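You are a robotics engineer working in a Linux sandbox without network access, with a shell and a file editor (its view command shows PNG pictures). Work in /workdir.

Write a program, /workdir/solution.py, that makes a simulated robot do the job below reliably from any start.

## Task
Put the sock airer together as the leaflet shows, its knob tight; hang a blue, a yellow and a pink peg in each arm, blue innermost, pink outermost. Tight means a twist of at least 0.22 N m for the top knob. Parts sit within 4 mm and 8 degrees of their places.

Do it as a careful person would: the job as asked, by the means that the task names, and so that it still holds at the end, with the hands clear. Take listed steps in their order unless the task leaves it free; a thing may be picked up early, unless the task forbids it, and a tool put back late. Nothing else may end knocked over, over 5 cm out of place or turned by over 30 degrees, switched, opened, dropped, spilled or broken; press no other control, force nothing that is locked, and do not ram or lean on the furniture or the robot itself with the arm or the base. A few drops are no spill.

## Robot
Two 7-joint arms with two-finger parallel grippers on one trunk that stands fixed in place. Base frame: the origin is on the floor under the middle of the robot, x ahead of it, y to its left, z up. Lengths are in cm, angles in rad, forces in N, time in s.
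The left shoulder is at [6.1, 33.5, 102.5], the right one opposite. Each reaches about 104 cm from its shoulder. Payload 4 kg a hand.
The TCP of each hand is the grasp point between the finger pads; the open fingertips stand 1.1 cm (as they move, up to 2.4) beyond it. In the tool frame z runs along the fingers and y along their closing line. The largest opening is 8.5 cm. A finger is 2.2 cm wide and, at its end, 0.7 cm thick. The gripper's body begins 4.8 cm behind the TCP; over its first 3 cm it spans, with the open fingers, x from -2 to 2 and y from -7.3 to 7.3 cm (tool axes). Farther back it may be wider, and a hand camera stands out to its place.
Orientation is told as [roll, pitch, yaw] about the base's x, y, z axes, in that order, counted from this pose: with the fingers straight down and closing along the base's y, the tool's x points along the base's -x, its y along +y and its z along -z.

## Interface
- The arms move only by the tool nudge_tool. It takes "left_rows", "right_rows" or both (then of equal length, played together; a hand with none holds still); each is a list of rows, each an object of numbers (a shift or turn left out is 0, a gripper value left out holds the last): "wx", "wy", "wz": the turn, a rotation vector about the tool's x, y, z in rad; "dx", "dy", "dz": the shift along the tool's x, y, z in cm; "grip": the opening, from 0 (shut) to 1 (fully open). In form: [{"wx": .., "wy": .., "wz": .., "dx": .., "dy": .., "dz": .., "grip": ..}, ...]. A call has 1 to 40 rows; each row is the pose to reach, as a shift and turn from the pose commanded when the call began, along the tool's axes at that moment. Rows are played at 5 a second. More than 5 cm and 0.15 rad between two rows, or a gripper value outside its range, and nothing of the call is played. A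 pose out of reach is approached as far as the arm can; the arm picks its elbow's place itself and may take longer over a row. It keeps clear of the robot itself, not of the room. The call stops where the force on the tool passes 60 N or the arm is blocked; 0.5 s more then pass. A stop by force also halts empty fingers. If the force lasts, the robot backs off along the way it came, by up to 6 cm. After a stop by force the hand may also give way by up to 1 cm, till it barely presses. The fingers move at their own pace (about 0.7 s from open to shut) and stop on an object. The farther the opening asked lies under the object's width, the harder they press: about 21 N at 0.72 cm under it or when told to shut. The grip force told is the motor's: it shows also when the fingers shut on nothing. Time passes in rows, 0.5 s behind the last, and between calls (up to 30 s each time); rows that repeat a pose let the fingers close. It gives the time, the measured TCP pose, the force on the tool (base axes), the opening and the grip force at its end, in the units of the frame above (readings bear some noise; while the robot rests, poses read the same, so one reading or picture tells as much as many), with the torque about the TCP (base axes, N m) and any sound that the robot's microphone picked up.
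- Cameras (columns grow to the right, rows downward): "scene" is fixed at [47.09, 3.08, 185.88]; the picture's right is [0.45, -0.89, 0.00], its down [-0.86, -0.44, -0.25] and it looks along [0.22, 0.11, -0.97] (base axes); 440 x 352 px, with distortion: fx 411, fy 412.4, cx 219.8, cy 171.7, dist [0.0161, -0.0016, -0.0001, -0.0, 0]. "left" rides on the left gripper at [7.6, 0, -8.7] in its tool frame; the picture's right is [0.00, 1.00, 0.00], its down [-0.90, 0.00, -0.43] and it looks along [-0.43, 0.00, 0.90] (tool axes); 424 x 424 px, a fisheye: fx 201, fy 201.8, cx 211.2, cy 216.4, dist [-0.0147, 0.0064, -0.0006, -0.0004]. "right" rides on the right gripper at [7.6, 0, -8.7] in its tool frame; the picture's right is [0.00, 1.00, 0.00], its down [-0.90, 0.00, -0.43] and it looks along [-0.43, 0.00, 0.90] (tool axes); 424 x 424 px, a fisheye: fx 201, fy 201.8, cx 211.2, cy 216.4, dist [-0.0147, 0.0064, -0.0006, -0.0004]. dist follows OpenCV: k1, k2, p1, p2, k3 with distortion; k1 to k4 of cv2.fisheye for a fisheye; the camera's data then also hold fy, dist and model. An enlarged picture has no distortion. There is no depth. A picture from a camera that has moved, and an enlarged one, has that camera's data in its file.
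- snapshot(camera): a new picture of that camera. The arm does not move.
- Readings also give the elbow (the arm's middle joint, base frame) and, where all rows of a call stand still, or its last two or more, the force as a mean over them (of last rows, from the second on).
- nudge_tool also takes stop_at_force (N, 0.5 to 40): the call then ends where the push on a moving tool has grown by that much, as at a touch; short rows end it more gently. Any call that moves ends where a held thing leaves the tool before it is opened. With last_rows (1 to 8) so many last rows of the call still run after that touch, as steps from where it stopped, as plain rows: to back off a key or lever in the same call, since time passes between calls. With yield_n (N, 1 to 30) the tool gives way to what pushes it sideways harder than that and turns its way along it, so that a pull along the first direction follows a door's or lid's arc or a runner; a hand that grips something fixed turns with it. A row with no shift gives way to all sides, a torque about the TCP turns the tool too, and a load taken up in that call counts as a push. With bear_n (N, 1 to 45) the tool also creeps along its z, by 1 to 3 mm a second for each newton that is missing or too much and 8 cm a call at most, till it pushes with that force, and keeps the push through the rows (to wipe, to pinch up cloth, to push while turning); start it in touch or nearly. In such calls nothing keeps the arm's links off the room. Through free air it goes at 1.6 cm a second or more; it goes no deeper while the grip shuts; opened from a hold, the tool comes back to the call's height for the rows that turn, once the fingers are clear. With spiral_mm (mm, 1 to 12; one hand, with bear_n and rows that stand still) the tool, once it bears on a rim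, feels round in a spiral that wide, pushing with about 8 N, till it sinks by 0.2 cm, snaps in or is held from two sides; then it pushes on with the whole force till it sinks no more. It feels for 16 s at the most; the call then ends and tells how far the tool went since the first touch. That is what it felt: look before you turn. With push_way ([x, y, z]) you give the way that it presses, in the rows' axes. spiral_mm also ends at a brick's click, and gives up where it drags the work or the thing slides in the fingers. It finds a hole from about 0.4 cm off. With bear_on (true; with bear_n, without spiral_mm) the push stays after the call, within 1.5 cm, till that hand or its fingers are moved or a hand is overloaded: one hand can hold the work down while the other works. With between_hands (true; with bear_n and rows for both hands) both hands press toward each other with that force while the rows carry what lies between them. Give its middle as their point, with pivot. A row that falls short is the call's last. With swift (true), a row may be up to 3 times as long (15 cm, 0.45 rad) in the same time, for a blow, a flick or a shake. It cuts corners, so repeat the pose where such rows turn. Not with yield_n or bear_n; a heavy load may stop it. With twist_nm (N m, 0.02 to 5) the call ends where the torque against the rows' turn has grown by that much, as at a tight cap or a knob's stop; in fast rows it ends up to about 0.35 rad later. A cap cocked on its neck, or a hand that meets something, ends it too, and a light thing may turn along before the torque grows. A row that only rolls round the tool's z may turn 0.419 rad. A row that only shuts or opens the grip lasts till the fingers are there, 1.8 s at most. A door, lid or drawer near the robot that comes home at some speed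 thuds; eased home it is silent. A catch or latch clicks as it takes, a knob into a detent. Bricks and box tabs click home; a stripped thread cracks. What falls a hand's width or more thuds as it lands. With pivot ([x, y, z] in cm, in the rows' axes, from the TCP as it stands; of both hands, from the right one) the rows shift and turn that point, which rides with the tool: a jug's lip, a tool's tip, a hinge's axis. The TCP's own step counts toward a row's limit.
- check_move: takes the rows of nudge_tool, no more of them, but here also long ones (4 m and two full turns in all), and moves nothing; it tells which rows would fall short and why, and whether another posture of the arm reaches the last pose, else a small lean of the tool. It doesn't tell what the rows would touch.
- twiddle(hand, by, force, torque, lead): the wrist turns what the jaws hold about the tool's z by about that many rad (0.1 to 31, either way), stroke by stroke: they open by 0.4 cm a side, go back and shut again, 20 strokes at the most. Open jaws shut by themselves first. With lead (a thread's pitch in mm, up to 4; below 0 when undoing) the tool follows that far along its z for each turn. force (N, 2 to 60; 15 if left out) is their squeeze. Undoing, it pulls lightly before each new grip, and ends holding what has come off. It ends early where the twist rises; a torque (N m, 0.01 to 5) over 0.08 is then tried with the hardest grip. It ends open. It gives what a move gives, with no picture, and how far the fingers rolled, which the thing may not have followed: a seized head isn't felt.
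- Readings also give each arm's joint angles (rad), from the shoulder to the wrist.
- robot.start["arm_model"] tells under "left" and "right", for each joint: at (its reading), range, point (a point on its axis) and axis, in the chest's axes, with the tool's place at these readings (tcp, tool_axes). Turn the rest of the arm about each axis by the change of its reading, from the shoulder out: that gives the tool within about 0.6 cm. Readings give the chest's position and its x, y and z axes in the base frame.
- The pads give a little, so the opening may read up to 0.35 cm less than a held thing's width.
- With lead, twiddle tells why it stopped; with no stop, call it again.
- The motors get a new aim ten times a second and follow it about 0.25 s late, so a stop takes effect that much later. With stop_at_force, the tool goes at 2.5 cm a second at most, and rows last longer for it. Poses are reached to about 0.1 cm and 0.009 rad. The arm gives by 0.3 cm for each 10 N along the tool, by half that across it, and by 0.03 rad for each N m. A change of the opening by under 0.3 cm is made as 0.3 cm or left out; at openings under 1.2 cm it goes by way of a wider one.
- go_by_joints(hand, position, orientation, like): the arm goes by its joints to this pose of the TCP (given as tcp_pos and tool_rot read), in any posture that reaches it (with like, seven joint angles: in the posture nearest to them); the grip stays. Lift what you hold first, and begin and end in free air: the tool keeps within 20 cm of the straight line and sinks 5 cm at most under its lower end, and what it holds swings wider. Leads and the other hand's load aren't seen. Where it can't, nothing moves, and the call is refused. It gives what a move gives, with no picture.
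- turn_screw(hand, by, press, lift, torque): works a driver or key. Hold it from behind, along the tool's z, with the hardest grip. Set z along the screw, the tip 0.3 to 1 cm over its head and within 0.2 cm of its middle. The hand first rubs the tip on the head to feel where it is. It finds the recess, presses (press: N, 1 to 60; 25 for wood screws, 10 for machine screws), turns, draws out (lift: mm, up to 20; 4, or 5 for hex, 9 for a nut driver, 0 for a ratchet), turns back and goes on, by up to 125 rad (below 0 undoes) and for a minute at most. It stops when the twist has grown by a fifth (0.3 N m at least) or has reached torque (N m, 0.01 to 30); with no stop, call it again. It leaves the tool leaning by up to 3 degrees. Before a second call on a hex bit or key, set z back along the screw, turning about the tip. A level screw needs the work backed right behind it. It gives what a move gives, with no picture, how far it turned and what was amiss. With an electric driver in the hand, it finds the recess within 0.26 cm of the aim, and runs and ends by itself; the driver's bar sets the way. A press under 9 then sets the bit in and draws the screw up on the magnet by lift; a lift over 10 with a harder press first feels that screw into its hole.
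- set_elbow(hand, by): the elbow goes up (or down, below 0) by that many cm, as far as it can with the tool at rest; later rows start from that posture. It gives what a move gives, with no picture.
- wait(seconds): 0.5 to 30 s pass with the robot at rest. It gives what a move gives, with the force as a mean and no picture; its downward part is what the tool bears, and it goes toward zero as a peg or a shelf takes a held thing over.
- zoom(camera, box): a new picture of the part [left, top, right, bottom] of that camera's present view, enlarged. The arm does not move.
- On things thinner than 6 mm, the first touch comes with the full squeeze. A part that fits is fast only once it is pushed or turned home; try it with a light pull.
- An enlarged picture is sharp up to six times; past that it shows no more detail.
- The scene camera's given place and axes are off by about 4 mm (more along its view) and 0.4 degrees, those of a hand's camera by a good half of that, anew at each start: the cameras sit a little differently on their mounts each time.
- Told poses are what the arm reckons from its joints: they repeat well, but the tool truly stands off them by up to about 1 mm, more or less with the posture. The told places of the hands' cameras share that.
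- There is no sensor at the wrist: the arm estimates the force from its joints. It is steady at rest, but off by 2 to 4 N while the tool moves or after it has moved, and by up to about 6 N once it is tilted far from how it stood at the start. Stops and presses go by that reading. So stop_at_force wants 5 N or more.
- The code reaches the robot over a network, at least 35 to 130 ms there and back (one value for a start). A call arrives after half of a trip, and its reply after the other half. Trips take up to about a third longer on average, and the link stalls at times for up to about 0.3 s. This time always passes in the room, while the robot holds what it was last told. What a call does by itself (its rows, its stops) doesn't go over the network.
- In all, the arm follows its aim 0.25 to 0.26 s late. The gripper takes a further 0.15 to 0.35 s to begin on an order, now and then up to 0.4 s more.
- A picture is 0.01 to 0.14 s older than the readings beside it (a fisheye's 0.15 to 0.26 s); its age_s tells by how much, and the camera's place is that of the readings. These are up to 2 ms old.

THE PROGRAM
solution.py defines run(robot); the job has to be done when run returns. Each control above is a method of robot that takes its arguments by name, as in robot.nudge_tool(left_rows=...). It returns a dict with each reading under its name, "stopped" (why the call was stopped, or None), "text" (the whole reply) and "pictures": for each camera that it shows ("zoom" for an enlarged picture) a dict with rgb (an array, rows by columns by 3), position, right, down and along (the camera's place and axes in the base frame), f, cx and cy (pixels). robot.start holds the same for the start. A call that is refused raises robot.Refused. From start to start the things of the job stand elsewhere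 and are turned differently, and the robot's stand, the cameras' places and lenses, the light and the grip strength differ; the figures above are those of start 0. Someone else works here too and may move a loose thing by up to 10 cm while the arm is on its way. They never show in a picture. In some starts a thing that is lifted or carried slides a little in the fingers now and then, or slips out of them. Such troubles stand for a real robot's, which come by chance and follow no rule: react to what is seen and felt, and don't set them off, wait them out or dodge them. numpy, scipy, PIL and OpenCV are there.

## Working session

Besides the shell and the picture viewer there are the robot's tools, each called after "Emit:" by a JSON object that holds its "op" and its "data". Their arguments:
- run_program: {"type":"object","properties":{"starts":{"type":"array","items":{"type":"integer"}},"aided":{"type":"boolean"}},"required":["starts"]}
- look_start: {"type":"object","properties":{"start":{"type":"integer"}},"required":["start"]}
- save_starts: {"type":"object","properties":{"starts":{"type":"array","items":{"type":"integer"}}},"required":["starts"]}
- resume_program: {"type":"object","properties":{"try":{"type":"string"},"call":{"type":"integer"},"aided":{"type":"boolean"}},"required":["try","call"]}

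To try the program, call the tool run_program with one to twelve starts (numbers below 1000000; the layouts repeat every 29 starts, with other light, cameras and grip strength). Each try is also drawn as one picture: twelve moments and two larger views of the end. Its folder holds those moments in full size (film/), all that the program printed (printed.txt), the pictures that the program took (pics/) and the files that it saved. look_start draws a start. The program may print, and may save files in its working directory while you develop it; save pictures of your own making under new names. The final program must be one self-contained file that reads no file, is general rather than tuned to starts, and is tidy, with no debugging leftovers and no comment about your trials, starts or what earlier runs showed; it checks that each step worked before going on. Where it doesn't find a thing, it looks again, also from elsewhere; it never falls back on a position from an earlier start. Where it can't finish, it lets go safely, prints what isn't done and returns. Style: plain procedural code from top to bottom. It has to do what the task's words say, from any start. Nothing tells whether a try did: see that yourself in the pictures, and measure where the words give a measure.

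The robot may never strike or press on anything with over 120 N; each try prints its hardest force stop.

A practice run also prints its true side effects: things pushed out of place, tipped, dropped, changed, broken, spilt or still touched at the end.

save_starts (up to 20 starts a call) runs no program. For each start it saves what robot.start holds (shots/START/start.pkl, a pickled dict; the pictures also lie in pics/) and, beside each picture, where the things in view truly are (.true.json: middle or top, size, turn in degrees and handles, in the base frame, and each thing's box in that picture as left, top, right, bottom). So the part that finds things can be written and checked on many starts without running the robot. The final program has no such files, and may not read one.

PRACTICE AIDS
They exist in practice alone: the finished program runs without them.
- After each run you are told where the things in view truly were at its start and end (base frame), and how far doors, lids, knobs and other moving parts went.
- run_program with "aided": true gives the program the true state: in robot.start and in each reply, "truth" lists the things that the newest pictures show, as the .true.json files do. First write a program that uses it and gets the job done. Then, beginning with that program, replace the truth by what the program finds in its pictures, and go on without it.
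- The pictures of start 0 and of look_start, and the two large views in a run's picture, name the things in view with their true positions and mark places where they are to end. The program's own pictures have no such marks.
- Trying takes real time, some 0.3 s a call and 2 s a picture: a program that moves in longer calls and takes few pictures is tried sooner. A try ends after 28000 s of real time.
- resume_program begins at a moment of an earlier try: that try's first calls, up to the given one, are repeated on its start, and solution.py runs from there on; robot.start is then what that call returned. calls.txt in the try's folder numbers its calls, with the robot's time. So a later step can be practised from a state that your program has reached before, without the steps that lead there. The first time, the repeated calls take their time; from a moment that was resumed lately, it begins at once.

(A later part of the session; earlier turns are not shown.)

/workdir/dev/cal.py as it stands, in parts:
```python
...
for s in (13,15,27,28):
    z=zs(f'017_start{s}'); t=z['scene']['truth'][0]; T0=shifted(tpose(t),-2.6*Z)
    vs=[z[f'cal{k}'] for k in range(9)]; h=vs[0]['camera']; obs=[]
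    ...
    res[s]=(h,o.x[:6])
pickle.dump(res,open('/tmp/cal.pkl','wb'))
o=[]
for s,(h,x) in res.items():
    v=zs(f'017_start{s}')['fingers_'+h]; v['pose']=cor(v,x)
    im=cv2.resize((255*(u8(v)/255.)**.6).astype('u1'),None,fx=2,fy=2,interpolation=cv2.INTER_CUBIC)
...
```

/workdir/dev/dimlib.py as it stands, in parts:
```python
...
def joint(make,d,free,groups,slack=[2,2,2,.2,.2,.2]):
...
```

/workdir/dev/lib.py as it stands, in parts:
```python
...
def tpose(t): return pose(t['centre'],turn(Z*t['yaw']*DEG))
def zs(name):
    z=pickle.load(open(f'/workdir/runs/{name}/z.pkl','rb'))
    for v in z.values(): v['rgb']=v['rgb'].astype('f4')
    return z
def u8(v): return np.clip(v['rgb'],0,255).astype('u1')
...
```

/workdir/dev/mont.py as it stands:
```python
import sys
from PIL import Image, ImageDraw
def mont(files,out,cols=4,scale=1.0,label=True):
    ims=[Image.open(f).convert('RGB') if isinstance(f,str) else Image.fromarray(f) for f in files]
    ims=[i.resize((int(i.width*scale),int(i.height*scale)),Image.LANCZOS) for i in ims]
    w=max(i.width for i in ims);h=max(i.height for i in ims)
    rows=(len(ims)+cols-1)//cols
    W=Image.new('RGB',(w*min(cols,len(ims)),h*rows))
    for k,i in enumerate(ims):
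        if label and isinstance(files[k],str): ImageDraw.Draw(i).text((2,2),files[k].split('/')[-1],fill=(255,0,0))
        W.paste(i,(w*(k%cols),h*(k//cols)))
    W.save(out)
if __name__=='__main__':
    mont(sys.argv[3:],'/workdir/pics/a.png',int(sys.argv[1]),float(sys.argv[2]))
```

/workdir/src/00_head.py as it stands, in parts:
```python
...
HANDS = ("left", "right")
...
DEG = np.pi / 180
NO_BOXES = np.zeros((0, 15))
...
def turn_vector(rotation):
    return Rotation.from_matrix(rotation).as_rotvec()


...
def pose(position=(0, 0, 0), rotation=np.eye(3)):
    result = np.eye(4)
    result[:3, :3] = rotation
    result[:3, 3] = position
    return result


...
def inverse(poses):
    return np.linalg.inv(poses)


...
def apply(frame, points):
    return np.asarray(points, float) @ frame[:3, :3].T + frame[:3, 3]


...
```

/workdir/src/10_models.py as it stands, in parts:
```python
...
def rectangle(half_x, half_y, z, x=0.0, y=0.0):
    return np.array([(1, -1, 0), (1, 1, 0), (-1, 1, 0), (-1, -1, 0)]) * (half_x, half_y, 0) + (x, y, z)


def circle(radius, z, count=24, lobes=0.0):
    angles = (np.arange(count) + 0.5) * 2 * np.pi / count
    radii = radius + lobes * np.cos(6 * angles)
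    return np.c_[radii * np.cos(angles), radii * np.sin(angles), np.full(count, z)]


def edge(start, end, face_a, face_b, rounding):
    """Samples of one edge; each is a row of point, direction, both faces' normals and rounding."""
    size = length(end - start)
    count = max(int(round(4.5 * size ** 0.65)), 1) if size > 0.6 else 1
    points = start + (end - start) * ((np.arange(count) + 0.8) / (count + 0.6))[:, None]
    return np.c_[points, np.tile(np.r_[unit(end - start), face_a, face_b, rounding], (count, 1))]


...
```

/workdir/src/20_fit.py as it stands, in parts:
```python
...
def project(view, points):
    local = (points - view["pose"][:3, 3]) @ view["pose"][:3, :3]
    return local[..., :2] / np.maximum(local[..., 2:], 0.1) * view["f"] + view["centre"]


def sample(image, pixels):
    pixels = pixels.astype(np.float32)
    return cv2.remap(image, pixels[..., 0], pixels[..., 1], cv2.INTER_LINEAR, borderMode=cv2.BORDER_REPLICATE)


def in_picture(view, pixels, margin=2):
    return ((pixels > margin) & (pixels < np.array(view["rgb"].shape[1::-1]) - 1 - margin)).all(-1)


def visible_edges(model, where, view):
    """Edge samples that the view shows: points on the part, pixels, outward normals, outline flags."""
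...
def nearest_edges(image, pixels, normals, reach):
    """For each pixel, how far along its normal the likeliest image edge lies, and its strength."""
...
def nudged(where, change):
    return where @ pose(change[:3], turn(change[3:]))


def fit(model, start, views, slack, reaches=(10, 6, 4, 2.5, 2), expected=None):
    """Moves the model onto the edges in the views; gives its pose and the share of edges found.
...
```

View /workdir/pics/a.png

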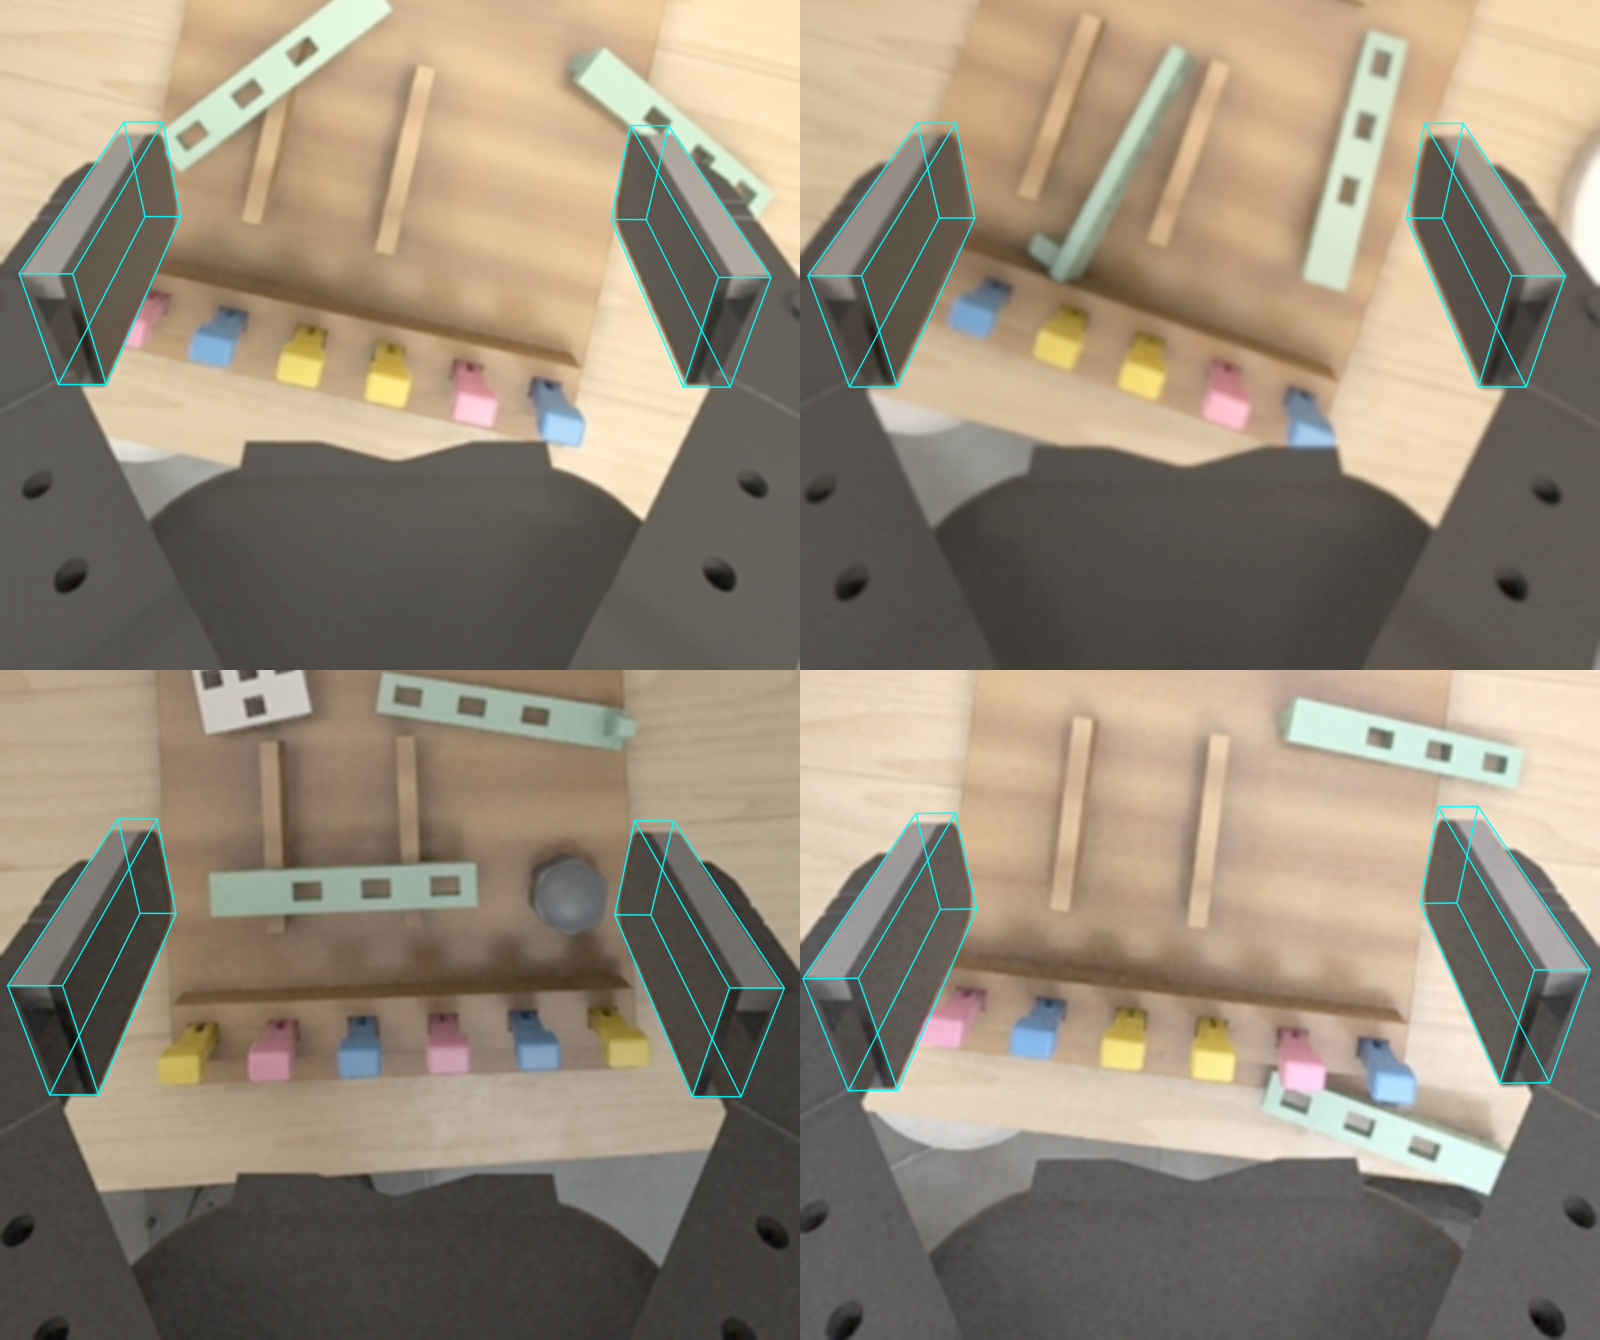

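```bash
cd /workdir && cat > dev/cal2.py <<'E'
from dimlib import *
res=pickle.load(open('/tmp/cal.pkl','rb'))
def cor(v,x): T=v['tool'][v['camera']]; return nudged(T,x)@inverse(T)@v['pose']
def fingers(d):
    L=np.array([[(-1.1,d['i'],-2.6),(-1.1,d['i'],.5)],[(1.1,d['o'],-2.6),(1.1,d['o'],.5)],[(d['t'],4.4,.85),(d['t'],5.01,.85)],
       [(d['p'],.75,-4.8),(d['p'],1.45,-4.8)],[(-1.7,d['k0'],-3.6),(-1.7,d['k1'],-5.2)],[(-.6,d['i2'],1.1),(.6,d['i2'],1.1)]])
    return dict(edges=np.concatenate([edge(a,b,X,-X,0) for a,b in np.r_[L,L*(1,-1,1)]]),core=NO_BOXES)
F=[]
for s,(h,x) in res.items():
    v=zs(f'017_start{s}')['fingers_'+h]; v['pose']=cor(v,x); F.append((v['tool'][h],[v]))
# back-project clicked points of the first view
v=F[0][1][0]; E=inverse(F[0][0])@v['pose']
def bp(u,w,axis,val):
    r=E[:3,:3]@np.r_[((np.array([u,w+130])+.5)/2-.5-v['centre'])/v['f'],1]; return E[:3,3]+r*(val-E[axis,3])/r[axis]
print(bp(247,441,2,-4.8),bp(320,441,2,-4.8),bp(86,402,0,-1.7),bp(146,515,0,-1.7))
a,b=bp(86,402,0,-1.7),bp(146,515,0,-1.7); k=lambda z:abs(a[1]+(b[1]-a[1])*(z-a[2])/(b[2]-a[2]))
d=dict(i=4.26,o=4.96,t=1.,p=bp(247,441,2,-4.8)[0],k0=k(-3.6),k1=k(-5.2),i2=4.26)
o=joint(fingers,d,list(d),F,[.0005,.0005,.0005,.00002,.00002,.005])
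mont(o,'pics/a.png',4,1.2)
E
python3 dev/cal2.py
```

```text
[ 0.892 -1.554 -4.8  ] [ 0.896 -0.792 -4.8  ] [-1.7   -4.734 -2.511] [-1.7   -3.268 -4.142]
fingers {'i': '4.354(0.038)', 'o': '5.054(0.059)', 't': '1.140(0.061)', 'p': '1.079(0.077)', 'k0': '3.771(0.051)', 'k1': '2.393(0.051)', 'i2': '4.302(0.027)'}
   [71.295 48.593 97.856] [-179.91  -28.62   13.46] 0.93
   [74.804 51.855 97.698] [179.16 -28.11  15.33] 0.87
   [ 34.625 -66.228  97.931] [179.9  -27.79 -49.05] 0.76
   [74.911 42.349 97.636] [-179.58  -26.47    6.63] 0.75
```

```bash
cd /workdir && cat > dev/cal2.py <<'E'
from dimlib import *
res=pickle.load(open('/tmp/cal.pkl','rb'))
def cor(v,x): T=v['tool'][v['camera']]; return nudged(T,x)@inverse(T)@v['pose']
L=np.array([[(-1.1,4.26,-2.6),(-1.1,4.26,.5)],[(1.1,4.98,-2.6),(1.1,4.98,.5)],[(1,4.4,.85),(1,5.01,.85)],
       [(.89,.8,-4.8),(.89,1.5,-4.8)],[(-1.7,4.7,-2.55),(-1.7,3.3,-4.1)],[(-.6,4.26,1.1),(.6,4.26,1.1)]])
ax=[1,1,0,0,1,1]
def fingers(L): return dict(edges=np.concatenate([edge(a,b,X,-X,0) for a,b in np.r_[L,L*(1,-1,1)]]),core=NO_BOXES)
F=[]
for s,(h,x) in res.items():
    v=zs(f'017_start{s}')['fingers_'+h]; v['pose']=cor(v,x); F.append((v['tool'][h],v))
for it in range(3):
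  for k in range(len(L)):
    A=[];b=[];w=[]
    for T,v in F:
        P,px,n,_=visible_edges(fingers(L[k:k+1]),T,v); off,st=nearest_edges(v['rgb'],px,n,3)
        D=np.zeros_like(P); D[:,ax[k]]=1 if ax[k]==0 else np.sign(P[:,1])
        A.append(((project(v,apply(T,P+.001*D))-px)*n).sum(1)*1000); b.append(off); w.append(st)
    A,b,w=map(np.concatenate,(A,b,w)); L[k,:,ax[k]]+=(A*w*b).sum()/(A*w*A).sum()
print(L.reshape(-1,6))
M=fingers(L); o=[]; al=[]
for d in sorted(glob.glob('runs/017*')):
    z=zs(d[5:])
    for h in HANDS:
        v=z['fingers_'+h]; T=v['tool'][h]
        R=[fit(M,nudged(T,np.r_[a,b,c,0,0,0]),[v],[.4,.4,.4,.005,.005,.005],(12,8,5,3,2),T) for a in(-.3,.3) for b in(-.25,.25) for c in (-.25,.25)]
        W,s=max(R,key=lambda r:r[1]); e=inverse(W)@T; n=int(d.split('start')[1]); al.append(e[:3,3])
        print(n,h,e[:3,3],turn_vector(e[:3,:3])/DEG,'%.2f'%s,sum(r[1]>s-.05 for r in R),res[n][1][:3] if n in res and res[n][0]==h else '')
print(np.mean(al,0),np.std(al,0))
E
python3 dev/cal2.py
```

```text
[[-1.1    4.285 -2.6   -1.1    4.285  0.5  ]
 [ 1.1    4.951 -2.6    1.1    4.951  0.5  ]
 [ 1.03   4.4    0.85   1.03   5.01   0.85 ]
 [ 0.886  0.8   -4.8    0.886  1.5   -4.8  ]
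 [-1.7    4.732 -2.55  -1.7    3.332 -4.1  ]
 [-0.6    4.286  1.1    0.6    4.286  1.1  ]]
11 left [-0.172  0.224 -0.216] [ 0.101  0.13  -0.069] 0.81 2 
11 right [0.151 0.035 0.332] [ 0.027 -0.005  0.004] 0.64 1 
13 left [-0.08   0.071 -0.387] [-0.059  0.001  0.017] 0.95 1 [-0.075  0.073 -0.372]
13 right [ 0.272  0.139 -0.068] [-0.195  0.05   0.157] 0.77 1 
15 left [-0.127  0.188 -0.305] [ 0.073  0.04  -0.094] 0.87 3 [-0.115  0.192 -0.328]
15 right [0.022 0.35  0.035] [-0.106 -0.086  0.018] 0.81 2 
16 left [ 0.078  0.221 -0.181] [-0.002 -0.006  0.021] 0.86 4 
16 right [0.232 0.024 0.007] [-0.023 -0.068 -0.023] 0.80 3 
17 left [ 0.286  0.099 -0.339] [-0.066 -0.073  0.086] 0.87 2 
17 right [ 0.398  0.141 -0.146] [-0.126  0.046  0.042] 0.77 2 
19 left [0.199 0.117 0.31 ] [ 0.014 -0.017 -0.034] 0.79 1 
19 right [ 0.105  0.152 -0.152] [ 0.067  0.015 -0.038] 0.83 3 
23 left [-0.39   0.157  0.077] [-0.125 -0.043  0.086] 0.83 1 
23 right [0.054 0.138 0.465] [-0.092 -0.073  0.015] 0.80 1 
27 left [ 0.241  0.16  -0.025] [ 0.019 -0.033 -0.051] 0.80 2 
27 right [0.204 0.095 0.064] [-0.006 -0.153 -0.059] 0.81 2 [0.192 0.082 0.072]
28 left [-0.028  0.052  0.079] [-0.175  0.02   0.167] 0.85 2 [-0.038  0.061  0.093]
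28 right [0.128 0.114 0.18 ] [-0.096 -0.     0.003] 0.76 2 
3 left [ 0.079 -0.092 -0.447] [ 0.052  0.079 -0.048] 0.84 3 
3 right [-0.055  0.138  0.322] [-0.054 -0.124 -0.016] 0.81 2 
6 left [-0.323  0.004 -0.032] [ 0.133 -0.001 -0.092] 0.83 1 
6 right [ 0.007  0.193 -0.217] [ 0.021 -0.167 -0.019] 0.91 4 
8 left [-0.119 -0.167  0.172] [ 0.105 -0.001 -0.056] 0.81 2 
8 right [0.14  0.061 0.141] [-0.01  -0.145  0.041] 0.81 1 
[ 0.054  0.109 -0.014] [0.188 0.103 0.238]
```

```bash
cd /workdir && cat > dev/col.py <<'E'
from lib import *
from collections import defaultdict
S=defaultdict(list); ims=[]
for d in sorted(glob.glob('runs/017*')):
    z=zs(d[5:]); T=z['scene']['truth']; P=[t for t in T if 'peg' in t['name']]
    B=[tpose(P[k])@pose([10.5,0,-3]) for k in (0,6)]
    pts=defaultdict(list)
    for t in T:
        n=t['name'].split()[0 if 'peg' in t['name'] else -1]
        if 'peg' in t['name']: pts[n].append(apply(tpose(t),[0,0,2.7]))
        if n=='foot': pts[n]+=list(apply(tpose(t),circle(4.5,-.8,8)))
        if n=='hub': pts[n]+=list(apply(tpose(t),rectangle(1.7,1.7,1.1)))
        if n=='arm' and t['tilt']<3: pts[n].append(apply(tpose(t),[-4.5,0,1.4]))
    for b in B:
        pts['board']+=list(apply(b,[(x,y,0) for x in range(-11,12,2) for y in range(4,28,2)]))
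        pts['table']+=list(apply(b,[(x,y,-.9) for x in (-18,-16,16,18) for y in range(0,32,2)]))
    for vn in ('scene','board_left','board_right'):
        v=z[vn]
        for n,p in pts.items():
            px=project(v,np.array(p)); px=px[in_picture(v,px)]
            if len(px)==0: continue
            c=sample(v['rgb'],px[None])[0]+4; l=np.log(c)
            S[n,vn[:5]].append(np.median(np.c_[l[:,1]-l[:,0],l[:,2]-l[:,0],c.max(1)],0))
    if len(ims)<12: ims.append(u8(z['board_right']))
for k,v in sorted(S.items()): print(k,len(v),*np.percentile(v,[0,15,50,85,100],axis=0).T.round(2))
mont(ims,'pics/a.png',4,.6)
E
python3 dev/col.py
```

```text
('arm', 'board') 11 [0.07 0.14 0.17 0.19 0.2 ] [-0.17 -0.04 -0.    0.03  0.07] [135.91 156.32 177.45 233.65 248.  ]
('arm', 'scene') 10 [0.12 0.15 0.18 0.21 0.22] [-0.09 -0.05 -0.    0.07  0.08] [143.9  155.78 171.82 188.31 194.  ]
('blue', 'board') 24 [0.3  0.34 0.38 0.44 0.47] [0.5  0.56 0.66 0.75 0.8 ] [103.5  145.66 188.69 230.7  259.  ]
('blue', 'scene') 12 [0.02 0.32 0.43 0.47 0.51] [0.05 0.56 0.71 0.78 0.83] [ 99.72 144.   183.64 192.77 199.88]
('board', 'board') 24 [-0.38 -0.3  -0.27 -0.25 -0.22] [-0.8  -0.68 -0.62 -0.57 -0.48] [118.31 122.79 156.56 184.18 203.62]
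('board', 'scene') 12 [-0.35 -0.32 -0.28 -0.27 -0.23] [-0.77 -0.75 -0.67 -0.61 -0.57] [114.98 127.92 139.88 148.23 158.66]
('foot', 'board') 8 [-0.07 -0.05 -0.03  0.    0.01] [-0.17 -0.16 -0.11  0.    0.04] [ 35.88  48.59 228.95 258.52 259.  ]
('foot', 'scene') 12 [-0.08 -0.05 -0.02 -0.    0.02] [-0.19 -0.15 -0.08 -0.03 -0.01] [184.01 201.18 216.59 231.64 237.74]
('hub', 'board') 12 [-0.06 -0.04 -0.03  0.    0.01] [-0.21 -0.13 -0.09  0.    0.03] [157.17 186.42 239.52 252.37 259.  ]
('hub', 'scene') 12 [-0.09 -0.05 -0.01 -0.01  0.02] [-0.19 -0.15 -0.06 -0.02 -0.01] [175.75 189.25 203.93 218.65 230.05]
('pink', 'board') 24 [-0.72 -0.47 -0.39 -0.29 -0.21] [-0.71 -0.37 -0.31 -0.22 -0.1 ] [ 97.16 140.14 200.   251.7  259.  ]
('pink', 'scene') 12 [-0.54 -0.51 -0.44 -0.36 -0.33] [-0.45 -0.42 -0.3  -0.24 -0.2 ] [111.53 174.5  205.89 215.   227.  ]
('table', 'board') 24 [-0.27 -0.19 -0.16 -0.13 -0.11] [-0.63 -0.5  -0.43 -0.38 -0.28] [136.04 153.37 183.37 224.88 237.26]
('table', 'scene') 12 [-0.23 -0.19 -0.16 -0.14 -0.11] [-0.56 -0.53 -0.43 -0.39 -0.35] [151.39 161.69 177.65 191.18 198.97]
('yellow', 'board') 24 [-0.24 -0.18 -0.14 -0.11 -0.06] [-1.33 -1.15 -0.94 -0.34 -0.23] [ 31.94  37.41 190.94 250.81 259.  ]
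('yellow', 'scene') 12 [-0.24 -0.21 -0.14 -0.09 -0.05] [-1.35 -1.18 -1.09 -0.9  -0.85] [121.38 172.55 206.03 219.25 239.89]
```

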